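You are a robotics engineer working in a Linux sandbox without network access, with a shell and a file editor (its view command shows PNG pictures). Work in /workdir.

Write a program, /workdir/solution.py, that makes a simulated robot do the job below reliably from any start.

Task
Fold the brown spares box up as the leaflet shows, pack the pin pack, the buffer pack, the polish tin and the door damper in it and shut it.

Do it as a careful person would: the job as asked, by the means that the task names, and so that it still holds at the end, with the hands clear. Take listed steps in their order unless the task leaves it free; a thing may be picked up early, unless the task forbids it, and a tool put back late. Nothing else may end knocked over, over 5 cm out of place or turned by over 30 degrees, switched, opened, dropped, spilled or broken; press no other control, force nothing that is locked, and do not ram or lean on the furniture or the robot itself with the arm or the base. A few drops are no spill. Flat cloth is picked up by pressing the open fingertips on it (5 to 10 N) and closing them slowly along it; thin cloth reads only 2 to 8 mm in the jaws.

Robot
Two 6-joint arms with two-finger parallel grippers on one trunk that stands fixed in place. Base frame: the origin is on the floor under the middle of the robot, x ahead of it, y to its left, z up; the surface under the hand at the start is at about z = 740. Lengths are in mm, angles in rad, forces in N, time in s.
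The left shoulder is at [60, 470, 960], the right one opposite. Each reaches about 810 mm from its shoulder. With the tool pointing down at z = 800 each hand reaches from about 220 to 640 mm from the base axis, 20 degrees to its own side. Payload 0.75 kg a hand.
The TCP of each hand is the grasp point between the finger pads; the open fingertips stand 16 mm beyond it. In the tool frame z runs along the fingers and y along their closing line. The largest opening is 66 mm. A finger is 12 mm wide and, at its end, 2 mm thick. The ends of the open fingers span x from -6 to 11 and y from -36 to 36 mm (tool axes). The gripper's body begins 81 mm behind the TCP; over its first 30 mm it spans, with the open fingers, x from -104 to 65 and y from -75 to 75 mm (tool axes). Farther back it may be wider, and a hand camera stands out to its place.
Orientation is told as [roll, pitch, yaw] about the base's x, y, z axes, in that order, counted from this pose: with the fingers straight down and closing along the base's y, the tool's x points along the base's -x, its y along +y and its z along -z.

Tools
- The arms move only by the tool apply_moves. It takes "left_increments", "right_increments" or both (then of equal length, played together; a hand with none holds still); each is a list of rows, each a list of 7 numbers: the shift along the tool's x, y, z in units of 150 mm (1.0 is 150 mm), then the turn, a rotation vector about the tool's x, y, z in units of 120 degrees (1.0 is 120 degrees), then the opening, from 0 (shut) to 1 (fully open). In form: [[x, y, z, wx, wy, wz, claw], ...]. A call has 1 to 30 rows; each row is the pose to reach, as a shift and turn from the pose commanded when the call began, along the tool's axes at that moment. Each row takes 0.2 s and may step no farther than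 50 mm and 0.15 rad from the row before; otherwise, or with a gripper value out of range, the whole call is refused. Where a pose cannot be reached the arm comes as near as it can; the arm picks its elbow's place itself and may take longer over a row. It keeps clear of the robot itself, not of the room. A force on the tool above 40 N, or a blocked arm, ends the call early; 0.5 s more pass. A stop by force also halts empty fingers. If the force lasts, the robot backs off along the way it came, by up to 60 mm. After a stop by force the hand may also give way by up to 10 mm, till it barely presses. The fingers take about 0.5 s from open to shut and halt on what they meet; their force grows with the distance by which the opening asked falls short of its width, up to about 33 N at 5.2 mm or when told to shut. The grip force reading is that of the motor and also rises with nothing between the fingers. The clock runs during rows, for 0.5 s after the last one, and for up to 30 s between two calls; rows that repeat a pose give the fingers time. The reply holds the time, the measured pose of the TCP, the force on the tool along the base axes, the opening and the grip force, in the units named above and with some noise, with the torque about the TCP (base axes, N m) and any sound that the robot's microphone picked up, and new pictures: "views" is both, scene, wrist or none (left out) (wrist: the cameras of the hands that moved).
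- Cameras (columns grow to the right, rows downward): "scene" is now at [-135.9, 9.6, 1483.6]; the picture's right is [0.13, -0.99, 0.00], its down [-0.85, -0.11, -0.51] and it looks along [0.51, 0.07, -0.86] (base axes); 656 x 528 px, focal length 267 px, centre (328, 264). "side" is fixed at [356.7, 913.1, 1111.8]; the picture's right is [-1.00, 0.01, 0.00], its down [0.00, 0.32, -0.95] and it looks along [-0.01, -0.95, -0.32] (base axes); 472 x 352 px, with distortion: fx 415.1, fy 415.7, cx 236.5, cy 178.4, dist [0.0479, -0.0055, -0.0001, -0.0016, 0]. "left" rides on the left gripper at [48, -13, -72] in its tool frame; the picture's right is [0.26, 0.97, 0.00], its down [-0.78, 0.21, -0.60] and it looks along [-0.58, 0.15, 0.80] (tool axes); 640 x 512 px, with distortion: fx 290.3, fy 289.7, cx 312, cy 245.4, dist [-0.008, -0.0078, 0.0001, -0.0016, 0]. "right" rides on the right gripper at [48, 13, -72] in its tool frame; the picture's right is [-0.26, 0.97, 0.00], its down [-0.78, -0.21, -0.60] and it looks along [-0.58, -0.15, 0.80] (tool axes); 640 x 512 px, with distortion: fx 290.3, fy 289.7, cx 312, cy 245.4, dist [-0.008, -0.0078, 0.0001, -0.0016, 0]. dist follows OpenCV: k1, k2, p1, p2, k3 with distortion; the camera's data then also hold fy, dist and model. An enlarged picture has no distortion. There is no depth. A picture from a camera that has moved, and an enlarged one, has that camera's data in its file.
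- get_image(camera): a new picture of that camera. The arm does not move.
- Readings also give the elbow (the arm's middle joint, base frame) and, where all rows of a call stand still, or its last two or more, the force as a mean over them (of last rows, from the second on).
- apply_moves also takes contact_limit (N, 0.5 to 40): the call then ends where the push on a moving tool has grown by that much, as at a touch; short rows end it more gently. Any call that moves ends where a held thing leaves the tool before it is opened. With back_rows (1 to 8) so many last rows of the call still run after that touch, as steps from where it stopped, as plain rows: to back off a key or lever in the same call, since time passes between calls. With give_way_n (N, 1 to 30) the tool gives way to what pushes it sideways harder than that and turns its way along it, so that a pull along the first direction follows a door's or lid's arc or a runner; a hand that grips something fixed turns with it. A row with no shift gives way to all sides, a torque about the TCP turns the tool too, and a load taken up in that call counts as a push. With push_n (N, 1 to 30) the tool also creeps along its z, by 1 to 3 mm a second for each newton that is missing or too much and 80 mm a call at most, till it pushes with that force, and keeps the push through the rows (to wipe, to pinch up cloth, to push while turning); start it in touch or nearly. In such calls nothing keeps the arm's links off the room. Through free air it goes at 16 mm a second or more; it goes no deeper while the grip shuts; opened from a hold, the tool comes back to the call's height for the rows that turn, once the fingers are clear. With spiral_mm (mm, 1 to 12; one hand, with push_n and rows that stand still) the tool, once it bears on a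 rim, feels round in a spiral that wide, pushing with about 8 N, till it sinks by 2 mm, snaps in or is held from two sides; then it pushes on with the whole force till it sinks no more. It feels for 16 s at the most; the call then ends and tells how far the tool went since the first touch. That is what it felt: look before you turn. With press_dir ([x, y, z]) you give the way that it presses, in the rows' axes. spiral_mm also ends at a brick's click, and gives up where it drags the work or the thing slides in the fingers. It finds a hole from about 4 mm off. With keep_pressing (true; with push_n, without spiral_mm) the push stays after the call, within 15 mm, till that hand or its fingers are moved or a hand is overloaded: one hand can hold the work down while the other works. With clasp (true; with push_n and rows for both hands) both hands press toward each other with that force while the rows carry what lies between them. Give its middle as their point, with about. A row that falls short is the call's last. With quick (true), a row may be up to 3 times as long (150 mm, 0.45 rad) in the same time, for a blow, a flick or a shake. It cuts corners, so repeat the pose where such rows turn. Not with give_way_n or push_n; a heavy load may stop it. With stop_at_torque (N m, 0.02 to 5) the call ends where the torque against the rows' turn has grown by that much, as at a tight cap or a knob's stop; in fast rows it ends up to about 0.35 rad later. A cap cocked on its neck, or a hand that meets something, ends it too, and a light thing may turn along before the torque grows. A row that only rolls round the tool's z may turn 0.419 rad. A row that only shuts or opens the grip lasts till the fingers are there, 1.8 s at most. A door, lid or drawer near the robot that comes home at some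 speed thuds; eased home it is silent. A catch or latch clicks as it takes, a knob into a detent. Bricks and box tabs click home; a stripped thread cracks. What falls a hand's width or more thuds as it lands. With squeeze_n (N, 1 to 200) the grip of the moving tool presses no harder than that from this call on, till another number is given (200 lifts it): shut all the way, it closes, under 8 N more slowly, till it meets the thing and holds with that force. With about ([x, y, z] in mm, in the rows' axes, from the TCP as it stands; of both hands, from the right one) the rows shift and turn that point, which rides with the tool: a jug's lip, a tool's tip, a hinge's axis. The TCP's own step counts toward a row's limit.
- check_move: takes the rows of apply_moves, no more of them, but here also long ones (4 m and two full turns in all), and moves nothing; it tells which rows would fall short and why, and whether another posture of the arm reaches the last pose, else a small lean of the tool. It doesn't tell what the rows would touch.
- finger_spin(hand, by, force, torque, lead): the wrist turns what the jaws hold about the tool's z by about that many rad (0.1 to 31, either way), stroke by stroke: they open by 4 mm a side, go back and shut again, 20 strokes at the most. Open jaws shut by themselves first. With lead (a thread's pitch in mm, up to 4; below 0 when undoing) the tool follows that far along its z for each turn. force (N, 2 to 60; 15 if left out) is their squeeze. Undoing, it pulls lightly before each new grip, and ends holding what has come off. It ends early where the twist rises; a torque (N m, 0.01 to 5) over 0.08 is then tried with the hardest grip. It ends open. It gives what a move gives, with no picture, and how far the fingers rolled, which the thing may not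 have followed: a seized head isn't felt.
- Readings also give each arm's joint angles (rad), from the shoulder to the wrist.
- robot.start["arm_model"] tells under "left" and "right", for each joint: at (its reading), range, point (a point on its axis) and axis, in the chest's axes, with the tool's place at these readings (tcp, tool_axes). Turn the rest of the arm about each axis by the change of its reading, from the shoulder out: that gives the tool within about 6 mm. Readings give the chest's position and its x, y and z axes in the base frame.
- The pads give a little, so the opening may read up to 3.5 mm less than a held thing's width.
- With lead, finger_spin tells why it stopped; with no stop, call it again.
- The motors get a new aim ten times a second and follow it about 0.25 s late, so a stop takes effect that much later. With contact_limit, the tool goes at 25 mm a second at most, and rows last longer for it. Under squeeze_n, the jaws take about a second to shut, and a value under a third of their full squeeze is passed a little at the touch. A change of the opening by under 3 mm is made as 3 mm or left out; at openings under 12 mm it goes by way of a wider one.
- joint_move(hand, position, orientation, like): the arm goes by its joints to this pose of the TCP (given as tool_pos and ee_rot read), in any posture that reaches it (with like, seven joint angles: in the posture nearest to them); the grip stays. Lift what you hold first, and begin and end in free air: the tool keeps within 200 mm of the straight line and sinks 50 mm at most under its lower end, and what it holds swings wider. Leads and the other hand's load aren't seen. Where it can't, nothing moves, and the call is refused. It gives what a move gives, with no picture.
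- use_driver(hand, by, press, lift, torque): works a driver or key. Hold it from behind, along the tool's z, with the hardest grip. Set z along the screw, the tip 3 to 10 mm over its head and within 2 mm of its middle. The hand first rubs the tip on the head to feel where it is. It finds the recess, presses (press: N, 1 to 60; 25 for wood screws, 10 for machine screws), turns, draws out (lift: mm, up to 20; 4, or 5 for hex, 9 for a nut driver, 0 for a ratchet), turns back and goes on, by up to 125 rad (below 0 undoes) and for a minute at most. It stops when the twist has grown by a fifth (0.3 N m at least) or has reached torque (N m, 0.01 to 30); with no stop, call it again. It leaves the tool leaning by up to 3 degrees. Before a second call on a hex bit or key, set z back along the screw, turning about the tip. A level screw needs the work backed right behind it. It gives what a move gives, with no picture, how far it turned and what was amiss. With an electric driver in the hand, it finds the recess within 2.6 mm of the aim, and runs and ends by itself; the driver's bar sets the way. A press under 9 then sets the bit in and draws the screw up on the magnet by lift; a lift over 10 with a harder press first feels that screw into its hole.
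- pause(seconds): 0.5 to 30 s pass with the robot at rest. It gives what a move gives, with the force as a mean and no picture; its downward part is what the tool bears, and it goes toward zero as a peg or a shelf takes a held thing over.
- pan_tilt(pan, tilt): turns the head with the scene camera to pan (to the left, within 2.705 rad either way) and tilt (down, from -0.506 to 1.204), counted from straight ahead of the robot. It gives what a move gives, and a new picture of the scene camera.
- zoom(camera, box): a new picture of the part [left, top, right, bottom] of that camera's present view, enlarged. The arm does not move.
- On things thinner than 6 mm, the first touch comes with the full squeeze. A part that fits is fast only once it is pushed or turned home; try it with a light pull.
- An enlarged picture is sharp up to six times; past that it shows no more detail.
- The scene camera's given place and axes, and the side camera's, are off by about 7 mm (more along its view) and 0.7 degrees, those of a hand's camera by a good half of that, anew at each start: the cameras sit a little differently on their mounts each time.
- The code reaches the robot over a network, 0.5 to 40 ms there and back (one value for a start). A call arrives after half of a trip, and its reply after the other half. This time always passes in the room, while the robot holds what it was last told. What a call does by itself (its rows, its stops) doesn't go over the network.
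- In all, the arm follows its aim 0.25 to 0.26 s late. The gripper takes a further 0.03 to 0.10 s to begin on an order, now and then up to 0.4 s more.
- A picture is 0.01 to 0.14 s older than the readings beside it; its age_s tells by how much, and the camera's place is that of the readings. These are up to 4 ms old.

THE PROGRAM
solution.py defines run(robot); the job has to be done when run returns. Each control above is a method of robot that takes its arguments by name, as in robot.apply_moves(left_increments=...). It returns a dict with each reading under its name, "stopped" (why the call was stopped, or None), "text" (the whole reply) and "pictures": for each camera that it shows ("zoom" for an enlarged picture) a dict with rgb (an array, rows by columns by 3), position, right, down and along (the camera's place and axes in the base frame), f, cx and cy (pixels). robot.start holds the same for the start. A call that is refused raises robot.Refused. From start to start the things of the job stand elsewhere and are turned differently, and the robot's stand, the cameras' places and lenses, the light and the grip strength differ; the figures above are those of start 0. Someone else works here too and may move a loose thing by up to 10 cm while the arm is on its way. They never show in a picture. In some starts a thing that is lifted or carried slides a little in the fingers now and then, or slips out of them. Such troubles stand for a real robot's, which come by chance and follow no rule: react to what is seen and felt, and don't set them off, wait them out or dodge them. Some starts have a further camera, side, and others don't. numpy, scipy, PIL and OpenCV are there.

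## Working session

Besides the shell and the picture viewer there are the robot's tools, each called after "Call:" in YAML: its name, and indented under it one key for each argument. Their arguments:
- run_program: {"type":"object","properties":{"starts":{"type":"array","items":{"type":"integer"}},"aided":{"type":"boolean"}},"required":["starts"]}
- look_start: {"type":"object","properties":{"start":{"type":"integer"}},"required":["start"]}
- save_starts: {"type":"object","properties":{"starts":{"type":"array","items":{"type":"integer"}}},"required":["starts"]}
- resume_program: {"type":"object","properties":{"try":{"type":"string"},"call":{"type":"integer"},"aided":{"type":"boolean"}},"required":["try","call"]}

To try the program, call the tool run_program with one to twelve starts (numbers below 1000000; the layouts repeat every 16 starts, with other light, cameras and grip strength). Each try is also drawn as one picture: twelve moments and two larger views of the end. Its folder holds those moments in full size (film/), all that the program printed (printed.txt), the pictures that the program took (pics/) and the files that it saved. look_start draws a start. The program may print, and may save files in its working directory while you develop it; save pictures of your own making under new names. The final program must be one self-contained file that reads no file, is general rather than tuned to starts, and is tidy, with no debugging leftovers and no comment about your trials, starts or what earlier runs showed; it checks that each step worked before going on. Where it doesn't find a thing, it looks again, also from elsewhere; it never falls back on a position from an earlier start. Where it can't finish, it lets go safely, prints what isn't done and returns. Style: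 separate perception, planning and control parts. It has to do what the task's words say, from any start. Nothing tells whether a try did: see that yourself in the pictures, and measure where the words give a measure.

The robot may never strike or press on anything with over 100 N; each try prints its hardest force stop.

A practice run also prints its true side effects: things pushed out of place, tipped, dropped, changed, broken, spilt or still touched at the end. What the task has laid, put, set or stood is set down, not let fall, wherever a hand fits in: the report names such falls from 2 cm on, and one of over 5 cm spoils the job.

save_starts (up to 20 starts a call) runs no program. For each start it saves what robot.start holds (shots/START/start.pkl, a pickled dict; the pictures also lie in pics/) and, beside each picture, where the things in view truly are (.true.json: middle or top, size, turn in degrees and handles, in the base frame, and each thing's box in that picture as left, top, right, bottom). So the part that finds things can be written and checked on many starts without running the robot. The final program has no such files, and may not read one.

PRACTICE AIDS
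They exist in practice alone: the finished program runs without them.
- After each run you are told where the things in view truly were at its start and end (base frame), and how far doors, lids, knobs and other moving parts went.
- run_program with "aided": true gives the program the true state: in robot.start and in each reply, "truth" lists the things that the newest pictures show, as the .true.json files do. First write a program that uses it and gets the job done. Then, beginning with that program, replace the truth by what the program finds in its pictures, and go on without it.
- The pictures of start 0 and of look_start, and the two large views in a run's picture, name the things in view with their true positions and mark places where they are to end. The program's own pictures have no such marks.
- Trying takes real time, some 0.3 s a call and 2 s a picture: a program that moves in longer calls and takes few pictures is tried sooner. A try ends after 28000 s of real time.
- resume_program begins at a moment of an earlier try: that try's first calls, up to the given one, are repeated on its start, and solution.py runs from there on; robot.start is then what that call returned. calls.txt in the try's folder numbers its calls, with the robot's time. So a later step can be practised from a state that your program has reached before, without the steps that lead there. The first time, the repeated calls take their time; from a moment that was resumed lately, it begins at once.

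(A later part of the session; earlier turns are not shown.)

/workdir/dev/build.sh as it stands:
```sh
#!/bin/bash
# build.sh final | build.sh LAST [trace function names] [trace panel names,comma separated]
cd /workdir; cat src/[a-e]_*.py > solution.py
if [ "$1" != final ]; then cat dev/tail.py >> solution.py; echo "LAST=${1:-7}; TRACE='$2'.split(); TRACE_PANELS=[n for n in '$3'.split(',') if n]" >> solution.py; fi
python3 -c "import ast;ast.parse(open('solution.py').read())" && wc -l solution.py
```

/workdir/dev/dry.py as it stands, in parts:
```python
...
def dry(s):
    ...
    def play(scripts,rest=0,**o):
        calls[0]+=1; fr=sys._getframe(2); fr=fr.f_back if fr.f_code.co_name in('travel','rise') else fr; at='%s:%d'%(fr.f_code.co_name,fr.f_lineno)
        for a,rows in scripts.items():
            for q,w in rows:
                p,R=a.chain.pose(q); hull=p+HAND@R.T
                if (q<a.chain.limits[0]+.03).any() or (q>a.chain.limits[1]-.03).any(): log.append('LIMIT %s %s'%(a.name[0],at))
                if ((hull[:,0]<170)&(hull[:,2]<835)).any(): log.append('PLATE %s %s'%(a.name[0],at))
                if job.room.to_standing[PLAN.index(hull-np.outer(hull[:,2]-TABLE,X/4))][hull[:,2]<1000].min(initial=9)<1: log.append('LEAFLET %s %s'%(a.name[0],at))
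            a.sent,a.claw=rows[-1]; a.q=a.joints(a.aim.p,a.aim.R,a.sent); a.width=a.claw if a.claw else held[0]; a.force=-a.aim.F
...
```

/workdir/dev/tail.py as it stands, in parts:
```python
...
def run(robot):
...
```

```bash
cd /workdir; wc -l src/*
sed -i "s|log.append('LIMIT %s %s'%(a.name\[0\],at))|log.append('LIMIT %s %s j%s'%(a.name[0],at,[(int(j),int(np.sign(q[j]))) for j in np.flatnonzero((q<a.chain.limits[0]+.03)\|(q>a.chain.limits[1]-.03))]))|" dev/dry.py; (python3 dev/dry.py 8 11 14 3 1 0 2 4 > /tmp/a.txt &  python3 dev/dry.py 5 6 7 9 10 13 15 >/tmp/b.txt; wait); cat /tmp/a.txt /tmp/b.txt | sed 's/; tow(365,40)//; s/; tow(385,125); tow(385,45)//; s/ t0 r0//g'; sed -n '1474p;1382p' solution.py
```

```text
  234 src/a_model.py
  355 src/b_sight.py
  273 src/c_control.py
  239 src/d_plan.py
  596 src/e_job.py
 1697 total
8 [387] l:pin(374,216); drag2(391,-134); drag2(352,-65); l:doo(554,216) t6 r0; drag2(456,-65); LIMIT l catch_edge:1382 j[(1, 1)]; l:buf(450,272); drag2(388,-65); LIMIT l fold_ear:1474 j[(1, 1)]; r:pol t36 r0; l:pin; l:buf; l:doo; tow(385,125); tow(444,125); LIMIT l touch_down:1188 j[(1, 1)]; LIMIT l ease_off:1387 j[(1, 1)]; LIMIT l crease:1421 j[(1, 1)]; LIMIT l crease:1429 j[(1, 1)]; LIMIT l crease:1433 j[(1, 1)]; LIMIT l relax:853 j[(1, 1)]; tow(385,45)
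11 [325] drag2(350,-65); drag2(402,-65); LIMIT l fold_ear:1474 j[(1, 1)]; l:pol t6 r0; l:pin; l:buf; l:doo
14 [366] l:buf(474,216); l:doo(570,248) t12 r0; drag2(350,-65); drag2(408,-65); drag2(383,-65); l:pol t6 r0; l:pin; l:buf; l:doo; tow(379,125); tow(396,125); tow(385,45)
3 [364] l:pol(446,216) t6 r0; l:pin(306,216); r:doo(618,-504) t24 r24; drag1(350,-65); drag2(404,-65); LIMIT l fold_ear:1472 j[(1, 1)]; LIMIT l fold_ear:1474 j[(1, 1)]; LIMIT l fold_ear:1476 j[(1, 1)]; r:doo; l:pol t6 r0; l:pin; l:buf t18 r0
1 [359] l:pin(298,272); l:doo(374,216); drag1(373,-100); drag2(350,-65); drag2(404,-65); LIMIT l fold_ear:1472 j[(1, 1)]; LIMIT l fold_ear:1474 j[(1, 1)]; LIMIT l fold_ear:1476 j[(1, 1)]; l:pol t12 r0; l:pin; l:buf; l:doo
0 [333] drag2(360,-61); drag2(350,-65); drag2(404,-65); LIMIT l fold_ear:1472 j[(1, 1)]; LIMIT l fold_ear:1474 j[(1, 1), (2, 1)]; LIMIT l fold_ear:1474 j[(1, 1), (2, -1)]; LIMIT l fold_ear:1476 j[(1, 1), (2, -1)]; LIMIT l fold_ear:1486 j[(1, 1), (2, -1)]; LIMIT l withdraw:1171 j[(1, 1), (2, -1)]; LIMIT l withdraw:1172 j[(1, 1), (2, -1)]; LIMIT l withdraw:1172 j[(1, 1), (2, -1), (4, 1)]; LIMIT l withdraw:1172 j[(1, 1), (2, -1), (4, 1), (5, 1)]; LIMIT l withdraw:1172 j[(1, 1), (2, -1), (3, 1), (4, 1), (5, 1)]; LIMIT l raise_panel:1393 j[(1, 1), (2, -1), (3, 1), (4, 1), (5, 1)]; LIMIT l raise_panel:1393 j[(1, 1), (2, -1), (4, 1)]; LIMIT l raise_panel:1393 j[(1, 1), (2, -1)]; LIMIT l raise_panel:1400 j[(1, 1), (2, -1), (4, 1)]; LIMIT l raise_panel:1400 j[(1, 1), (2, -1)]; LIMIT l catch_edge:1379 j[(1, 1), (2, -1)]; LIMIT l catch_edge:1382 j[(1, 1), (2, -1)]; LIMIT l raise_panel:1402 j[(1, 1), (2, -1)]; LIMIT l ease_off:1387 j[(1, 1), (2, -1)]; LIMIT l raise_panel:1405 j[(1, 1), (2, -1)]; LIMIT l raise_panel:1405 j[(1, 1), (2, -1), (4, 1)]; LIMIT l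 raise_panel:1408 j[(1, 1), (2, -1)]; LIMIT l roll_front_wall:1500 j[(1, 1), (2, -1)]; LIMIT l roll_front_wall:1501 j[(1, 1), (2, -1)]; LIMIT l roll_front_wall:1501 j[(1, 1), (2, -1), (4, 1)]; LIMIT l roll_front_wall:1502 j[(1, 1), (2, -1), (4, 1)]; LIMIT l roll_front_wall:1502 j[(1, 1), (2, -1)]; LIMIT l roll_front_wall:1503 j[(1, 1), (2, -1)]; LIMIT l roll_front_wall:1506 j[(1, 1), (2, -1)]; LIMIT l roll_front_wall:1511 j[(1, 1), (2, -1)]; LIMIT l roll_front_wall:1514 j[(1, 1), (2, -1)]; LIMIT l roll_front_wall:1515 j[(1, 1), (2, -1)]; LIMIT l roll_front_wall:1517 j[(1, 1), (2, -1)]; LIMIT l roll_front_wall:1518 j[(1, 1), (2, -1)]; LIMIT l touch_down:1188 j[(1, 1), (2, -1)]; LIMIT l relax:853 j[(1, 1), (2, -1)]; LIMIT l withdraw:1170 j[(1, 1), (2, -1)]; LIMIT l press:1181 j[(1, 1), (2, -1), (4, 1)]; LIMIT l press:1181 j[(1, 1), (2, -1)]; LIMIT l press:1183 j[(1, 1), (2, -1)]; LIMIT l tow:1306 j[(1, 1), (2, -1), (4, 1)]; LIMIT l tow:1306 j[(1, 1), (2, -1)]; LIMIT l tow:1309 j[(1, 1), (2, -1)]; LIMIT l tow:1311 j[(1, 1), (2, -1)]; LIMIT l tow:1314 j[(1, 1), (2, -1)]; LIMIT l tow:1314 j[(1, 1), (2, -1), (4, 1)]; LIMIT l withdraw:1170 j[(1, 1), (2, -1), (4, 1)]; LIMIT l withdraw:1171 j[(1, 1), (2, -1), (4, 1)]; LIMIT l carry:1330 j[(1, 1), (2, -1), (4, 1)]; LIMIT l carry:1330 j[(1, 1), (2, -1), (4, 1), (5, -1)]; LIMIT l carry:1330 j[(1, 1), (2, -1), (3, -1), (4, 1), (5, -1)]; LIMIT l carry:1331 j[(1, 1), (2, -1), (3, -1), (4, 1), (5, -1)]; LIMIT l carry:1341 j[(1, 1), (2, -1), (3, -1), (4, 1), (5, -1)]; LIMIT l carry:1343 j[(1, 1), (2, -1), (3, -1), (4, 1), (5, -1)]; LIMIT l carry:1345 j[(1, 1), (2, -1), (3, -1), (4, 1), (5, -1)]; LIMIT l carry:1351 j[(1, 1), (2, -1), (3, -1), (4, 1), (5, -1)]; LIMIT l carry:1352 j[(1, 1), (2, -1), (3, -1), (4, 1), (5, -1)]; LIMIT l carry:1352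 j[(1, 1), (2, -1), (4, 1), (5, -1)]; LIMIT l carry:1354 j[(1, 1), (2, -1), (3, -1), (4, 1), (5, -1)]; LIMIT l carry:1356 j[(1, 1), (2, -1), (3, -1), (4, 1), (5, -1)]; LIMIT l carry:1360 j[(1, 1), (2, -1), (3, -1), (4, 1), (5, -1)]; LIMIT l carry:1362 j[(1, 1), (2, -1), (3, -1), (4, 1), (5, -1)]; l:pol t6 r0; LIMIT l withdraw:1171 j[(1, 1), (2, -1), (3, -1), (4, 1), (5, -1)]; LIMIT l withdraw:1172 j[(1, 1), (2, -1), (4, 1), (5, -1)]; LIMIT l withdraw:1172 j[(1, 1), (2, -1), (3, -1), (4, 1), (5, -1)]; LIMIT l carry:1330 j[(1, 1), (2, -1)]; LIMIT l carry:1331 j[(1, 1), (2, -1)]; LIMIT l carry:1341 j[(1, 1), (2, -1)]; LIMIT l carry:1343 j[(1, 1), (2, -1)]; LIMIT l carry:1345 j[(1, 1), (2, -1)]; LIMIT l carry:1351 j[(1, 1), (2, -1)]; LIMIT l carry:1352 j[(1, 1), (2, -1)]; LIMIT l carry:1352 j[(1, 1), (2, -1), (4, 1)]; LIMIT l carry:1354 j[(1, 1), (2, -1), (4, 1)]; LIMIT l carry:1354 j[(1, 1), (2, -1)]; LIMIT l carry:1356 j[(1, 1), (2, -1)]; LIMIT l carry:1360 j[(1, 1), (2, -1)]; LIMIT l carry:1362 j[(1, 1), (2, -1)]; LIMIT l carry:1362 j[(1, 1), (2, -1), (4, 1)]; l:pin; LIMIT l carry:1331 j[(1, 1), (2, -1), (4, 1)]; LIMIT l carry:1341 j[(1, 1), (2, -1), (4, 1)]; LIMIT l carry:1343 j[(1, 1), (2, -1), (4, 1)]; LIMIT l carry:1345 j[(1, 1), (2, -1), (4, 1)]; LIMIT l carry:1351 j[(1, 1), (2, -1), (4, 1)]; LIMIT l carry:1356 j[(1, 1), (2, -1), (4, 1)]; LIMIT l carry:1360 j[(1, 1), (2, -1), (4, 1)]; l:buf; l:doo; LIMIT l tow:1309 j[(1, 1), (2, -1), (4, 1)]; LIMIT l tow:1311 j[(1, 1), (2, -1), (4, 1)]; tow(385,125); LIMIT l hold_lid:1603 j[(1, 1), (2, -1), (4, 1)]; LIMIT l hold_lid:1603 j[(1, 1), (2, -1)]; LIMIT l hold_lid:1605 j[(1, 1), (2, -1)]; LIMIT l hold_lid:1609 j[(1, 1), (2, -1)]; LIMIT l crease:1421 j[(1, 1), (2, -1)]; LIMIT l crease:1433 j[(1, 1), (2, -1)]; LIMIT l hold_lid:1603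 j[(1, 1), (2, -1), (3, -1), (4, 1), (5, -1)]; LIMIT l crease:1429 j[(1, 1), (2, -1)]; LIMIT l hold_lid:1603 j[(1, 1), (2, -1), (4, 1), (5, -1)]; LIMIT l withdraw:1172 j[(1, 1), (2, -1), (3, 1), (4, 1)]; LIMIT l tow:1306 j[(1, 1), (2, -1), (3, 1), (4, 1), (5, 1)]; tow(385,45); LIMIT l press:1183 j[(1, 1), (2, -1), (4, 1)]; LIMIT l touch_down:1188 j[(1, 1), (2, -1), (4, 1)]; LIMIT l relax:853 j[(1, 1), (2, -1), (4, 1)]; LIMIT l close_lid:1669 j[(1, 1), (2, -1), (4, 1)]; LIMIT l close_lid:1672 j[(1, 1), (2, -1), (4, 1)]; LIMIT l close_lid:1674 j[(1, 1), (2, -1), (4, 1)]; LIMIT l close_lid:1676 j[(1, 1), (2, -1), (4, 1)]
2 [338] l:doo(482,240); drag2(350,-67); drag2(404,-65); LIMIT l fold_ear:1472 j[(1, 1)]; LIMIT l fold_ear:1474 j[(1, 1), (2, 1)]; LIMIT l fold_ear:1474 j[(1, 1), (2, -1)]; LIMIT l fold_ear:1476 j[(1, 1), (2, -1)]; LIMIT l fold_ear:1486 j[(1, 1), (2, -1)]; LIMIT l withdraw:1171 j[(1, 1), (2, -1)]; LIMIT l withdraw:1172 j[(1, 1), (2, -1)]; LIMIT l withdraw:1172 j[(1, 1), (2, -1), (4, 1)]; LIMIT l withdraw:1172 j[(1, 1), (2, -1), (4, 1), (5, 1)]; LIMIT l withdraw:1172 j[(1, 1), (2, -1), (3, 1), (4, 1), (5, 1)]; LIMIT l raise_panel:1393 j[(1, 1), (2, -1), (3, 1), (4, 1), (5, 1)]; LIMIT l raise_panel:1393 j[(1, 1), (2, -1), (4, 1)]; LIMIT l raise_panel:1393 j[(1, 1), (2, -1)]; LIMIT l raise_panel:1400 j[(1, 1), (2, -1), (4, 1)]; LIMIT l raise_panel:1400 j[(1, 1), (2, -1)]; LIMIT l catch_edge:1379 j[(1, 1), (2, -1)]; LIMIT l catch_edge:1382 j[(1, 1), (2, -1)]; LIMIT l raise_panel:1402 j[(1, 1), (2, -1)]; LIMIT l ease_off:1387 j[(1, 1), (2, -1)]; LIMIT l raise_panel:1405 j[(1, 1), (2, -1)]; LIMIT l raise_panel:1405 j[(1, 1), (2, -1), (4, 1)]; LIMIT l raise_panel:1408 j[(1, 1), (2, -1)]; LIMIT l roll_front_wall:1500 j[(1, 1), (2, -1)]; LIMIT l roll_front_wall:1501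 j[(1, 1), (2, -1)]; LIMIT l roll_front_wall:1501 j[(1, 1), (2, -1), (4, 1)]; LIMIT l roll_front_wall:1502 j[(1, 1), (2, -1), (4, 1)]; LIMIT l roll_front_wall:1502 j[(1, 1), (2, -1)]; LIMIT l roll_front_wall:1503 j[(1, 1), (2, -1)]; LIMIT l roll_front_wall:1506 j[(1, 1), (2, -1)]; LIMIT l roll_front_wall:1511 j[(1, 1), (2, -1)]; LIMIT l roll_front_wall:1514 j[(1, 1), (2, -1)]; LIMIT l roll_front_wall:1515 j[(1, 1), (2, -1)]; LIMIT l roll_front_wall:1517 j[(1, 1), (2, -1)]; LIMIT l roll_front_wall:1518 j[(1, 1), (2, -1)]; LIMIT l touch_down:1188 j[(1, 1), (2, -1)]; LIMIT l relax:853 j[(1, 1), (2, -1)]; LIMIT l withdraw:1170 j[(1, 1), (2, -1)]; LIMIT l press:1181 j[(1, 1), (2, -1), (4, 1)]; LIMIT l press:1181 j[(1, 1), (2, -1)]; LIMIT l press:1183 j[(1, 1), (2, -1)]; LIMIT l tow:1306 j[(1, 1), (2, -1), (4, 1)]; LIMIT l tow:1306 j[(1, 1), (2, -1)]; LIMIT l tow:1309 j[(1, 1), (2, -1)]; LIMIT l tow:1311 j[(1, 1), (2, -1)]; LIMIT l tow:1314 j[(1, 1), (2, -1)]; LIMIT l tow:1314 j[(1, 1), (2, -1), (4, 1)]; LIMIT l withdraw:1170 j[(1, 1), (2, -1), (4, 1)]; LIMIT l withdraw:1171 j[(1, 1), (2, -1), (4, 1)]; LIMIT l carry:1330 j[(1, 1), (2, -1), (4, 1)]; LIMIT l carry:1330 j[(1, 1), (2, -1)]; LIMIT l carry:1331 j[(1, 1), (2, -1)]; LIMIT l carry:1341 j[(1, 1), (2, -1)]; LIMIT l carry:1343 j[(1, 1), (2, -1)]; LIMIT l carry:1345 j[(1, 1), (2, -1)]; LIMIT l carry:1351 j[(1, 1), (2, -1)]; LIMIT l carry:1352 j[(1, 1), (2, -1)]; LIMIT l carry:1354 j[(1, 1), (2, -1)]; LIMIT l carry:1356 j[(1, 1), (2, -1)]; LIMIT l carry:1360 j[(1, 1), (2, -1)]; LIMIT l carry:1362 j[(1, 1), (2, -1)]; l:pol t6 r0; LIMIT l carry:1331 j[(1, 1), (2, -1), (4, 1)]; LIMIT l carry:1341 j[(1, 1), (2, -1), (4, 1)]; LIMIT l carry:1343 j[(1, 1), (2, -1), (4, 1)]; LIMIT l carry:1345 j[(1, 1), (2, -1), (4, 1)]; LIMIT l carry:1351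 j[(1, 1), (2, -1), (4, 1)]; LIMIT l carry:1352 j[(1, 1), (2, -1), (4, 1)]; LIMIT l carry:1354 j[(1, 1), (2, -1), (4, 1)]; LIMIT l carry:1362 j[(1, 1), (2, -1), (4, 1)]; l:pin; LIMIT l carry:1356 j[(1, 1), (2, -1), (4, 1)]; LIMIT l carry:1360 j[(1, 1), (2, -1), (4, 1)]; l:buf; l:doo; LIMIT l tow:1309 j[(1, 1), (2, -1), (4, 1)]; LIMIT l tow:1311 j[(1, 1), (2, -1), (4, 1)]; tow(385,125); LIMIT l hold_lid:1603 j[(1, 1), (2, -1), (4, 1)]; LIMIT l hold_lid:1603 j[(1, 1), (2, -1)]; LIMIT l hold_lid:1605 j[(1, 1), (2, -1)]; LIMIT l hold_lid:1609 j[(1, 1), (2, -1)]; LIMIT l crease:1421 j[(1, 1), (2, -1)]; LIMIT l crease:1433 j[(1, 1), (2, -1)]; LIMIT l hold_lid:1603 j[(1, 1), (2, -1), (3, 1), (4, 1)]; LIMIT l hold_lid:1605 j[(1, 1), (2, -1), (3, 1), (4, 1)]; LIMIT l hold_lid:1609 j[(1, 1), (2, -1), (3, 1), (4, 1)]; LIMIT l touch_down:1188 j[(1, 1), (2, -1), (3, 1), (4, 1)]; LIMIT l catch_edge:1382 j[(1, 1), (2, -1), (3, 1), (4, 1)]; LIMIT l ease_off:1387 j[(1, 1), (2, -1), (3, 1), (4, 1)]; LIMIT l crease:1421 j[(1, 1), (2, -1), (3, 1), (4, 1)]; LIMIT l crease:1429 j[(1, 1), (2, -1), (3, 1), (4, 1)]; LIMIT l crease:1433 j[(1, 1), (2, -1), (3, 1), (4, 1)]; LIMIT l relax:853 j[(1, 1), (2, -1), (3, 1), (4, 1)]; LIMIT l withdraw:1170 j[(1, 1), (2, -1), (3, 1), (4, 1)]; LIMIT l withdraw:1171 j[(1, 1), (2, -1), (3, 1), (4, 1)]; LIMIT l withdraw:1172 j[(1, 1), (2, -1), (3, 1), (4, 1)]; LIMIT l hold_lid:1603 j[(1, 1), (2, -1), (3, 1), (4, 1), (5, 1)]; LIMIT l tow:1306 j[(1, 1), (2, -1), (3, 1), (4, 1), (5, 1)]; LIMIT l tow:1309 j[(1, 1), (2, -1), (3, 1), (4, 1), (5, 1)]; LIMIT l tow:1311 j[(1, 1), (2, -1), (3, 1), (4, 1), (5, 1)]; LIMIT l tow:1314 j[(1, 1), (2, -1), (3, 1), (4, 1), (5, 1)]; tow(385,45); LIMIT l withdraw:1170 j[(1, 1), (2, -1), (3, 1), (4, 1), (5, 1)]; LIMIT l withdraw:1171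 j[(1, 1), (2, -1), (3, 1), (4, 1), (5, 1)]; LIMIT l press:1181 j[(1, 1), (2, -1), (3, 1), (4, 1), (5, 1)]; LIMIT l press:1183 j[(1, 1), (2, -1), (3, 1), (4, 1), (5, 1)]; LIMIT l touch_down:1188 j[(1, 1), (2, -1), (3, 1), (4, 1), (5, 1)]; LIMIT l relax:853 j[(1, 1), (2, -1), (3, 1), (4, 1), (5, 1)]; LIMIT l close_lid:1669 j[(1, 1), (2, -1), (3, 1), (4, 1), (5, 1)]; LIMIT l close_lid:1672 j[(1, 1), (2, -1), (3, 1), (4, 1), (5, 1)]; LIMIT l close_lid:1674 j[(1, 1), (2, -1), (3, 1), (4, 1), (5, 1)]; LIMIT l close_lid:1676 j[(1, 1), (2, -1), (3, 1), (4, 1), (5, 1)]
4 [338] l:doo(346,216); drag2(350,-65); drag2(404,-65); LIMIT l fold_ear:1472 j[(1, 1)]; LIMIT l fold_ear:1474 j[(1, 1)]; LIMIT l fold_ear:1476 j[(1, 1)]; l:pol t6 r0; l:pin; l:buf; l:doo
5 [227] l:buf(430,216); drag2(350,-65); drag2(404,-65); LIMIT l fold_ear:1472 j[(1, 1)]; LIMIT l fold_ear:1474 j[(1, 1)]; LIMIT l fold_ear:1476 j[(1, 1)]; l:pol t12 r0; l:pin; l:buf; TROUBLE the door damper is out of reach ['set_aside1324']; FAILED pack the thingsthe door damper is out of reach
6 [351] l:pin(466,216); l:doo(498,304); drag2(350,-65); drag2(404,-65); LIMIT l fold_ear:1472 j[(1, 1)]; LIMIT l fold_ear:1474 j[(1, 1)]; LIMIT l fold_ear:1476 j[(1, 1)]; l:pol t6 r0; l:pin; l:buf; l:doo
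7 [325] drag2(350,-65); drag2(404,-65); LIMIT l fold_ear:1474 j[(1, 1)]; l:pol t6 r0; l:pin; l:buf t19 r6; l:doo
9 [364] l:pol(298,216); l:pin(394,216); l:buf(502,216); drag2(350,-65); drag2(404,-65); LIMIT l fold_ear:1472 j[(1, 1)]; LIMIT l fold_ear:1474 j[(1, 1), (2, 1)]; LIMIT l fold_ear:1474 j[(1, 1), (2, -1)]; LIMIT l fold_ear:1476 j[(1, 1), (2, -1)]; LIMIT l fold_ear:1486 j[(1, 1), (2, -1)]; LIMIT l withdraw:1171 j[(1, 1), (2, -1)]; LIMIT l withdraw:1172 j[(1, 1), (2, -1)]; LIMIT l withdraw:1172 j[(1, 1), (2, -1), (4, 1)]; LIMIT l withdraw:1172 j[(1, 1), (2, -1), (4, 1), (5, 1)]; LIMIT l withdraw:1172 j[(1, 1), (2, -1), (3, 1), (4, 1), (5, 1)]; LIMIT l raise_panel:1393 j[(1, 1), (2, -1), (3, 1), (4, 1), (5, 1)]; LIMIT l raise_panel:1393 j[(1, 1), (2, -1), (4, 1)]; LIMIT l raise_panel:1393 j[(1, 1), (2, -1)]; LIMIT l raise_panel:1400 j[(1, 1), (2, -1), (4, 1)]; LIMIT l raise_panel:1400 j[(1, 1), (2, -1)]; LIMIT l catch_edge:1379 j[(1, 1), (2, -1)]; LIMIT l catch_edge:1382 j[(1, 1), (2, -1)]; LIMIT l raise_panel:1402 j[(1, 1), (2, -1)]; LIMIT l ease_off:1387 j[(1, 1), (2, -1)]; LIMIT l raise_panel:1405 j[(1, 1), (2, -1)]; LIMIT l raise_panel:1405 j[(1, 1), (2, -1), (4, 1)]; LIMIT l raise_panel:1408 j[(1, 1), (2, -1)]; LIMIT l roll_front_wall:1500 j[(1, 1), (2, -1)]; LIMIT l roll_front_wall:1501 j[(1, 1), (2, -1)]; LIMIT l roll_front_wall:1501 j[(1, 1), (2, -1), (4, 1)]; LIMIT l roll_front_wall:1502 j[(1, 1), (2, -1), (4, 1)]; LIMIT l roll_front_wall:1502 j[(1, 1), (2, -1)]; LIMIT l roll_front_wall:1503 j[(1, 1), (2, -1)]; LIMIT l roll_front_wall:1506 j[(1, 1), (2, -1)]; LIMIT l roll_front_wall:1511 j[(1, 1), (2, -1)]; LIMIT l roll_front_wall:1514 j[(1, 1), (2, -1)]; LIMIT l roll_front_wall:1515 j[(1, 1), (2, -1)]; LIMIT l roll_front_wall:1517 j[(1, 1), (2, -1)]; LIMIT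 l roll_front_wall:1518 j[(1, 1), (2, -1)]; LIMIT l touch_down:1188 j[(1, 1), (2, -1)]; LIMIT l relax:853 j[(1, 1), (2, -1)]; LIMIT l withdraw:1170 j[(1, 1), (2, -1)]; LIMIT l press:1181 j[(1, 1), (2, -1), (4, 1)]; LIMIT l press:1181 j[(1, 1), (2, -1)]; LIMIT l press:1183 j[(1, 1), (2, -1)]; LIMIT l tow:1306 j[(1, 1), (2, -1), (4, 1)]; LIMIT l tow:1306 j[(1, 1), (2, -1)]; LIMIT l tow:1309 j[(1, 1), (2, -1)]; LIMIT l tow:1311 j[(1, 1), (2, -1)]; LIMIT l tow:1314 j[(1, 1), (2, -1)]; LIMIT l tow:1314 j[(1, 1), (2, -1), (4, 1)]; LIMIT l withdraw:1170 j[(1, 1), (2, -1), (4, 1)]; LIMIT l withdraw:1171 j[(1, 1), (2, -1), (4, 1)]; LIMIT l carry:1330 j[(1, 1), (2, -1), (4, 1)]; LIMIT l carry:1331 j[(1, 1), (2, -1), (4, 1)]; LIMIT l carry:1341 j[(1, 1), (2, -1), (4, 1)]; LIMIT l carry:1343 j[(1, 1), (2, -1), (4, 1)]; LIMIT l carry:1345 j[(1, 1), (2, -1), (4, 1)]; LIMIT l carry:1351 j[(1, 1), (2, -1), (4, 1)]; LIMIT l carry:1352 j[(1, 1), (2, -1), (4, 1)]; LIMIT l carry:1352 j[(1, 1), (2, -1)]; LIMIT l carry:1354 j[(1, 1), (2, -1)]; LIMIT l carry:1356 j[(1, 1), (2, -1)]; LIMIT l carry:1360 j[(1, 1), (2, -1)]; LIMIT l carry:1362 j[(1, 1), (2, -1)]; l:pol t6 r0; LIMIT l carry:1354 j[(1, 1), (2, -1), (4, 1)]; LIMIT l carry:1362 j[(1, 1), (2, -1), (4, 1)]; l:pin; LIMIT l carry:1343 j[(1, 1), (2, -1)]; LIMIT l carry:1345 j[(1, 1), (2, -1)]; LIMIT l carry:1351 j[(1, 1), (2, -1)]; LIMIT l carry:1356 j[(1, 1), (2, -1), (4, 1)]; LIMIT l carry:1360 j[(1, 1), (2, -1), (4, 1)]; l:buf; LIMIT l carry:1330 j[(1, 1), (2, -1)]; LIMIT l carry:1331 j[(1, 1), (2, -1)]; LIMIT l carry:1341 j[(1, 1), (2, -1)]; l:doo t18 r0; LIMIT l withdraw:1172 j[(1, 1), (2, -1), (3, -1), (4, 1), (5, -1)]; LIMIT l tow:1306 j[(1, 1), (2, -1), (3, -1), (4, 1), (5, -1)]; LIMIT l tow:1306 j[(1, 1), (2, -1), (3, -1), (4, 1)];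 LIMIT l tow:1309 j[(1, 1), (2, -1), (4, 1)]; LIMIT l tow:1311 j[(1, 1), (2, -1), (4, 1)]; tow(385,125); LIMIT l hold_lid:1603 j[(1, 1), (2, -1), (4, 1)]; LIMIT l hold_lid:1603 j[(1, 1), (2, -1)]; LIMIT l hold_lid:1605 j[(1, 1), (2, -1)]; LIMIT l hold_lid:1609 j[(1, 1), (2, -1)]; LIMIT l crease:1421 j[(1, 1), (2, -1)]; LIMIT l crease:1433 j[(1, 1), (2, -1)]; LIMIT l withdraw:1172 j[(1, 1), (2, -1), (4, 1), (5, -1)]; LIMIT l hold_lid:1603 j[(1, 1), (2, -1), (3, -1), (4, 1), (5, -1)]; LIMIT l crease:1429 j[(1, 1), (2, -1)]; LIMIT l hold_lid:1603 j[(1, 1), (2, -1), (4, 1), (5, -1)]; LIMIT l withdraw:1172 j[(1, 1), (2, -1), (3, 1), (4, 1)]; LIMIT l tow:1306 j[(1, 1), (2, -1), (3, 1), (4, 1), (5, 1)]; tow(385,45); LIMIT l press:1183 j[(1, 1), (2, -1), (4, 1)]; LIMIT l touch_down:1188 j[(1, 1), (2, -1), (4, 1)]; LIMIT l relax:853 j[(1, 1), (2, -1), (4, 1)]; LIMIT l close_lid:1669 j[(1, 1), (2, -1), (4, 1)]; LIMIT l close_lid:1672 j[(1, 1), (2, -1), (4, 1)]; LIMIT l close_lid:1674 j[(1, 1), (2, -1), (4, 1)]; LIMIT l close_lid:1676 j[(1, 1), (2, -1), (4, 1)]
10 [338] l:pin(298,216); drag2(350,-65); drag2(404,-65); LIMIT l fold_ear:1472 j[(1, 1)]; LIMIT l fold_ear:1474 j[(1, 1)]; LIMIT l fold_ear:1476 j[(1, 1)]; l:pol t6 r0; l:pin; l:buf; l:doo
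13 [338] l:buf(326,216); drag1(350,-65); drag2(404,-65); LIMIT l fold_ear:1472 j[(1, 1)]; LIMIT l fold_ear:1474 j[(1, 1), (2, 1)]; LIMIT l fold_ear:1474 j[(1, 1), (2, -1)]; LIMIT l fold_ear:1476 j[(1, 1), (2, -1)]; LIMIT l fold_ear:1486 j[(1, 1), (2, -1)]; LIMIT l withdraw:1171 j[(1, 1), (2, -1)]; LIMIT l withdraw:1172 j[(1, 1), (2, -1)]; LIMIT l withdraw:1172 j[(1, 1), (2, -1), (4, 1)]; LIMIT l withdraw:1172 j[(1, 1), (2, -1), (4, 1), (5, 1)]; LIMIT l withdraw:1172 j[(1, 1), (2, -1), (3, 1), (4, 1), (5, 1)]; LIMIT l raise_panel:1393 j[(1, 1), (2, -1), (3, 1), (4, 1), (5, 1)]; LIMIT l raise_panel:1393 j[(1, 1), (2, -1), (4, 1)]; LIMIT l raise_panel:1393 j[(1, 1), (2, -1)]; LIMIT l raise_panel:1400 j[(1, 1), (2, -1), (4, 1)]; LIMIT l raise_panel:1400 j[(1, 1), (2, -1)]; LIMIT l catch_edge:1379 j[(1, 1), (2, -1)]; LIMIT l catch_edge:1382 j[(1, 1), (2, -1)]; LIMIT l raise_panel:1402 j[(1, 1), (2, -1)]; LIMIT l ease_off:1387 j[(1, 1), (2, -1)]; LIMIT l raise_panel:1405 j[(1, 1), (2, -1)]; LIMIT l raise_panel:1405 j[(1, 1), (2, -1), (4, 1)]; LIMIT l raise_panel:1408 j[(1, 1), (2, -1)]; LIMIT l roll_front_wall:1500 j[(1, 1), (2, -1)]; LIMIT l roll_front_wall:1501 j[(1, 1), (2, -1)]; LIMIT l roll_front_wall:1501 j[(1, 1), (2, -1), (4, 1)]; LIMIT l roll_front_wall:1502 j[(1, 1), (2, -1), (4, 1)]; LIMIT l roll_front_wall:1502 j[(1, 1), (2, -1)]; LIMIT l roll_front_wall:1503 j[(1, 1), (2, -1)]; LIMIT l roll_front_wall:1506 j[(1, 1), (2, -1)]; LIMIT l roll_front_wall:1511 j[(1, 1), (2, -1)]; LIMIT l roll_front_wall:1514 j[(1, 1), (2, -1)]; LIMIT l roll_front_wall:1515 j[(1, 1), (2, -1)]; LIMIT l roll_front_wall:1517 j[(1, 1), (2, -1)]; LIMIT l roll_front_wall:1518 j[(1, 1), (2, -1)]; LIMIT l touch_down:1188 j[(1, 1), (2, -1)]; LIMIT l relax:853 j[(1, 1), (2, -1)]; LIMIT l withdraw:1170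 j[(1, 1), (2, -1)]; LIMIT l press:1181 j[(1, 1), (2, -1), (4, 1)]; LIMIT l press:1181 j[(1, 1), (2, -1)]; LIMIT l press:1183 j[(1, 1), (2, -1)]; LIMIT l tow:1306 j[(1, 1), (2, -1), (4, 1)]; LIMIT l tow:1306 j[(1, 1), (2, -1)]; LIMIT l tow:1309 j[(1, 1), (2, -1)]; LIMIT l tow:1311 j[(1, 1), (2, -1)]; LIMIT l tow:1314 j[(1, 1), (2, -1)]; LIMIT l tow:1314 j[(1, 1), (2, -1), (4, 1)]; LIMIT l withdraw:1170 j[(1, 1), (2, -1), (4, 1)]; LIMIT l withdraw:1171 j[(1, 1), (2, -1), (4, 1)]; LIMIT l carry:1330 j[(1, 1), (2, -1), (4, 1)]; LIMIT l carry:1331 j[(1, 1), (2, -1), (4, 1)]; LIMIT l carry:1341 j[(1, 1), (2, -1), (4, 1)]; LIMIT l carry:1343 j[(1, 1), (2, -1), (4, 1)]; LIMIT l carry:1345 j[(1, 1), (2, -1), (4, 1)]; LIMIT l carry:1351 j[(1, 1), (2, -1), (4, 1)]; LIMIT l carry:1352 j[(1, 1), (2, -1), (4, 1)]; LIMIT l carry:1352 j[(1, 1), (2, -1)]; LIMIT l carry:1354 j[(1, 1), (2, -1)]; LIMIT l carry:1356 j[(1, 1), (2, -1)]; LIMIT l carry:1360 j[(1, 1), (2, -1)]; LIMIT l carry:1362 j[(1, 1), (2, -1)]; l:pol t6 r0; LIMIT l carry:1330 j[(1, 1), (2, -1)]; LIMIT l carry:1331 j[(1, 1), (2, -1)]; LIMIT l carry:1341 j[(1, 1), (2, -1)]; LIMIT l carry:1343 j[(1, 1), (2, -1)]; LIMIT l carry:1345 j[(1, 1), (2, -1)]; LIMIT l carry:1351 j[(1, 1), (2, -1)]; l:pin t24 r0; LIMIT l carry:1330 j[(1, 1), (2, -1), (3, 1), (4, 1), (5, 1)]; LIMIT l carry:1354 j[(1, 1), (2, -1), (4, 1)]; LIMIT l carry:1356 j[(1, 1), (2, -1), (4, 1)]; LIMIT l carry:1360 j[(1, 1), (2, -1), (4, 1)]; LIMIT l carry:1362 j[(1, 1), (2, -1), (4, 1)]; l:buf; l:doo; LIMIT l tow:1309 j[(1, 1), (2, -1), (4, 1)]; LIMIT l tow:1311 j[(1, 1), (2, -1), (4, 1)]; tow(385,125); LIMIT l hold_lid:1603 j[(1, 1), (2, -1), (4, 1)]; LIMIT l hold_lid:1603 j[(1, 1), (2, -1)]; LIMIT l hold_lid:1605 j[(1, 1), (2, -1)]; LIMIT l hold_lid:1609 j[(1, 1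), (2, -1)]; LIMIT l crease:1421 j[(1, 1), (2, -1)]; LIMIT l crease:1433 j[(1, 1), (2, -1)]; LIMIT l withdraw:1172 j[(1, 1), (2, -1), (4, 1), (5, -1)]; LIMIT l withdraw:1172 j[(1, 1), (2, -1), (3, -1), (4, 1), (5, -1)]; LIMIT l hold_lid:1603 j[(1, 1), (2, -1), (3, -1), (4, 1), (5, -1)]; LIMIT l crease:1429 j[(1, 1), (2, -1)]; LIMIT l hold_lid:1603 j[(1, 1), (2, -1), (4, 1), (5, -1)]; LIMIT l withdraw:1172 j[(1, 1), (2, -1), (3, 1), (4, 1)]; LIMIT l tow:1306 j[(1, 1), (2, -1), (3, 1), (4, 1), (5, 1)]; tow(385,45); LIMIT l press:1183 j[(1, 1), (2, -1), (4, 1)]; LIMIT l touch_down:1188 j[(1, 1), (2, -1), (4, 1)]; LIMIT l relax:853 j[(1, 1), (2, -1), (4, 1)]; LIMIT l close_lid:1669 j[(1, 1), (2, -1), (4, 1)]; LIMIT l close_lid:1672 j[(1, 1), (2, -1), (4, 1)]; LIMIT l close_lid:1674 j[(1, 1), (2, -1), (4, 1)]; LIMIT l close_lid:1676 j[(1, 1), (2, -1), (4, 1)]
15 [377] l:pol(538,216) t24 r0; l:pin(442,216); l:buf(334,216); l:doo(374,292); drag1(350,-65); drag2(404,-65); LIMIT l fold_ear:1472 j[(1, 1)]; LIMIT l fold_ear:1474 j[(1, 1)]; LIMIT l fold_ear:1476 j[(1, 1)]; l:pol t6 r0; l:pin; l:buf; l:doo
        hands.move({arm: [cut.aim(length, z, lean, push=(0, -5)), cut.aim(length, z, lean, push=(-push, -4))],
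        hands.move({holder: [grip(17, e, 44, 27)]})
```

```bash
cd /workdir; ls; wc -l src/*; cat dev/build.sh; cat src/a_model.py
```

```text
dev
pics
runs
shots
solution.py
src
start0
  234 src/a_model.py
  355 src/b_sight.py
  273 src/c_control.py
  239 src/d_plan.py
  596 src/e_job.py
 1697 total
#!/bin/bash
# build.sh final | build.sh LAST [trace function names] [trace panel names,comma separated]
cd /workdir; cat src/[a-e]_*.py > solution.py
if [ "$1" != final ]; then cat dev/tail.py >> solution.py; echo "LAST=${1:-7}; TRACE='$2'.split(); TRACE_PANELS=[n for n in '$3'.split(',') if n]" >> solution.py; fi
python3 -c "import ast;ast.parse(open('solution.py').read())" && wc -l solution.py
"""Folds a mailer box as its leaflet shows, packs four things in it and shuts it.

Parts: geometry and the model of the box, perception, control, planning, and the steps of the job.
Lengths are in mm and forces in N; hinge angles, yaws and leans are in degrees.
"""
from collections import namedtuple
from copy import copy
from functools import cached_property
from itertools import product

import cv2
import numpy as np
from scipy import ndimage
from scipy.optimize import least_squares
from scipy.spatial.transform import Rotation

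# ---------------------------------------------------------------- geometry

X, Y, Z = np.eye(3)
ZERO = np.zeros(3)
TABLE = 740.0


class Trouble(Exception):
    """A step cannot go on as planned."""


def vec(*values):
    return np.array(values, float)


def norm(v):
    return float(np.linalg.norm(v))


def unit(v):
    return np.asarray(v, float) / norm(v)


def level(v):
    return unit(vec(v[0], v[1], 0))


def cross(a, b):
    return vec(a[1] * b[2] - a[2] * b[1], a[2] * b[0] - a[0] * b[2], a[0] * b[1] - a[1] * b[0])


def tan(degrees):
    return np.tan(np.radians(degrees))


def polar(radius, degrees):
    return radius * vec(np.cos(np.radians(degrees)), np.sin(np.radians(degrees)))


def wrap(degrees):
    return (degrees + 180) % 360 - 180


def spin(axis, radians):
    x, y, z = axis
    c, s = np.cos(radians), np.sin(radians)
    k = 1 - c
    return np.array([[c + x * x * k, x * y * k - z * s, x * z * k + y * s],
                     [y * x * k + z * s, c + y * y * k, y * z * k - x * s],
                     [z * x * k - y * s, z * y * k + x * s, c + z * z * k]])


def turn(axis, degrees):
    return spin(axis, np.radians(degrees))


def to_vector(R):
    return Rotation.from_matrix(R).as_rotvec()


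def to_matrix(w):
    return spin(unit(w), norm(w)) if np.any(w) else np.eye(3)


def squared_up(R):
    return Rotation.from_matrix(R).as_matrix()


def frame(pointing, closing):
    """Axes of a tool whose fingers point one way and close as nearly as they can along another."""
    z = unit(pointing)
    y = unit(closing - (closing @ z) * z)
    return np.array([cross(y, z), y, z]).T


# ---------------------------------------------------------------- the box and its contents

CARD = 2.7
SIGN = {"near": 1, "far": -1}
Panel = namedtuple("Panel", "parent hinge outward outline")


def die_cut():
    """The panels of the flat blank; u runs to the near side, v from the base to the lid."""
    def mirrored(half):
        return half + [(-u, v) for u, v in reversed(half)]

    panels = {
        "base": (None, (0, 0), (0, 1), mirrored([(96.5, -81.5), (96.5, 81.6)])),
        "front wall": ("base", (0, -81.5), (0, -1), mirrored([(97.5, -132.6), (97.5, -81.5)])),
        "wall top": ("front wall", (0, -132.6), (0, -1), mirrored([(93.5, -139.2), (93.5, -132.6)])),
        "inner wall": ("wall top", (0, -139.2), (0, -1), mirrored([(90.5, -188.5), (93.5, -139.2)])),
        "back wall": ("base", (0, 81.6), (0, 1), mirrored([(96.3, 81.6), (96.3, 132.6)])),
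        "lid": ("back wall", (0, 132.6), (0, 1), mirrored([(92.3, 132.6), (92.3, 285.4)])),
        "flap": ("lid", (0, 285.4), (0, 1), mirrored([(87.5, 285.4), (76, 328)]))}
    wall = [(96.5, -78.2), (147.4, -78.2), (147.4, 78.2), (96.5, 78.2)]
    ear = [(99.6, 78.2), (145.6, 78.2), (145.6, 118.3), (135.6, 137.3), (99.6, 137.3)]
    wing = [(92.3, 138.8), (99.8, 140.4), (108.7, 146), (117.8, 155.8), (126.7, 169.2), (135, 186.2),
            (135, 263), (92.3, 279)]
    tab = [(35.5, -188.5), (37.5, -191.5), (68.5, -191.5), (70.5, -188.5)]
    for side, s in SIGN.items():
        panels[side + " side"] = "base", (96.5 * s, 0), (s, 0), np.multiply(wall, (s, 1))
        panels[side + " front ear"] = side + " side", (122 * s, -78.2), (0, -1), np.multiply(ear, (s, -1))
        panels[side + " back ear"] = side + " side", (122 * s, 78.2), (0, 1), np.multiply(ear, (s, 1))
        panels[side + " wing"] = "lid", (92.3 * s, 225), (s, 0), np.multiply(wing, (s, 1))
        panels[side + " tab"] = "inner wall", (53 * s, -188.5), (0, -1), np.multiply(tab, (s, 1))
    return {name: Panel(parent, vec(*hinge, 0), vec(*outward, 0),
                        cv2.convexHull(np.float32(outline))[:, 0].astype(float))
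            for name, (parent, hinge, outward, outline) in panels.items()}


def rim(outline, heights, spacing=4.0):
    """Points along a polygon at each of the heights, and its direction there."""
    rows = []
    for a, b in zip(outline, np.roll(outline, -1, 0)):
        count = max(1, round(norm(b - a) / spacing))
        rows += [(*(a + (b - a) * (i + 0.5) / count), z, *unit(b - a), 0) for i in range(count) for z in heights]
    return np.array(rows)[:, :3], np.array(rows)[:, 3:]


PANELS = die_cut()
RIMS = {name: rim(panel.outline, (-CARD / 2, CARD / 2)) for name, panel in PANELS.items()}


def carried_by(name):
    """A panel and all those that move with it."""
    return [name] + [part for other, panel in PANELS.items() if panel.parent == name for part in carried_by(other)]


class Box:
    """The pose of the base and the angle of each hinge."""

    def __init__(self, p, R, angles=None):
        self.p, self.R = p, R
        self.U, self.V = R[:, 0], R[:, 1]
        self.yaw = np.degrees(np.arctan2(R[1, 0], R[0, 0]))
        self.angles = {name: 0.0 for name in PANELS} | (angles or {})
        self.frames = {None: (R, p)}
        for name, panel in PANELS.items():
            Q, t = self.frames[panel.parent]
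            fold = turn(cross(panel.outward, Z), self.angles[name])
            self.frames[name] = Q @ fold, t + Q @ (panel.hinge - fold @ panel.hinge)

    def placed(self, x, y, yaw):
        return Box(vec(x, y, TABLE + CARD / 2), turn(Z, yaw), self.angles)

    def folded(self, angles):
        return Box(self.p, self.R, self.angles | angles)

    def nudged(self, change, hinges):
        """Shifted and turned by the first six numbers, with the hinges bent by the others."""
        angles = {name: self.angles[name] + by for name, by in zip(hinges, change[6:])}
        return Box(self.p + change[:3], to_matrix(np.radians(change[3:6])) @ self.R, self.angles | angles)

    def at(self, u, v, z=0.0):
        """A point in the axes of the base, with z counted from its underside."""
        return self.p + self.R @ vec(u, v, z - CARD / 2)

    def on(self, name, u, v, off=0.0):
        """Where a point of the flat blank is now, off the middle of the card towards its inner face."""
        Q, t = self.frames[name]
        return Q @ vec(u, v, off) + t

    def local(self, p):
        return self.R.T @ (p - self.p) + Z * CARD / 2

    def corners(self, name):
        return np.array([self.on(name, u, v) for u, v in PANELS[name].outline])

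    def edges(self, names=PANELS):
        points = [RIMS[name][0] @ self.frames[name][0].T + self.frames[name][1] for name in names]
        return np.vstack(points), np.vstack([RIMS[name][1] @ self.frames[name][0].T for name in names])

    def first_hit(self, eye, targets):
        """Where each ray first meets the card, as a share of the way to its target."""
        nearest = np.full(len(targets), np.inf)
        for name, panel in PANELS.items():
            Q, t = self.frames[name]
            start, rays = (eye - t) @ Q, (targets - eye) @ Q
            sides = np.roll(panel.outline, -1, 0) - panel.outline
            inward = np.c_[-sides[:, 1], sides[:, 0]]
            bounds = np.sum(inward * panel.outline, 1)
            for z in (-CARD / 2, CARD / 2):
                share = (z - start[2]) / (rays[:, 2] + 1e-9)
                inside = ((start[:2] + rays[:, :2] * share[:, None]) @ inward.T >= bounds - 0.01).all(1)
                nearest = np.where(inside & (share > 0), np.minimum(nearest, share), nearest)
        return nearest


FLAT = Box(ZERO, np.eye(3))
# The hinges that are fixed once the tabs are in their slots.
LOCKED = {"front wall": 90, "wall top": 85, "inner wall": 95, "near front ear": 90, "far front ear": 90}

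# Each thing's size, its length with what sticks out at either end, how far its colour runs down its sides,
# and its place in the box: u, v and the turn of its long side from v.
Kind = namedtuple("Kind", "length width height span colour band place")
KINDS = {"polish tin": Kind(47, 47, 19, 47, "red", 7, (-37, 41, 0)),
         "pin pack": Kind(62, 40, 20, 62, "blue", 20, (-37, -22, 0)),
         "buffer pack": Kind(55, 36, 18, 55, "green", 18, (37, -24, 0)),
         "door damper": Kind(52, 20, 17, 86, "white", 0, (33, 36, 90))}


class Thing(namedtuple("Thing", "kind p yaw")):
    """One of the things to be packed, with the point under its middle and the heading of its long side."""

    @property
    def round(self):
        return self.kind.length == self.kind.width

    def shape(self, length, width):
        if self.round:
            corners = [polar(0.5, angle) for angle in range(0, 360, 20)]
        else:
            corners = [(0.5, 0.5), (-0.5, 0.5), (-0.5, -0.5), (0.5, -0.5)]
        return self.p + np.multiply(corners, (length, width)) @ turn(Z, self.yaw)[:, :2].T

    def footprint(self, beside=0.0):
        return self.shape(self.kind.span, self.kind.width + 2 * beside)
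```

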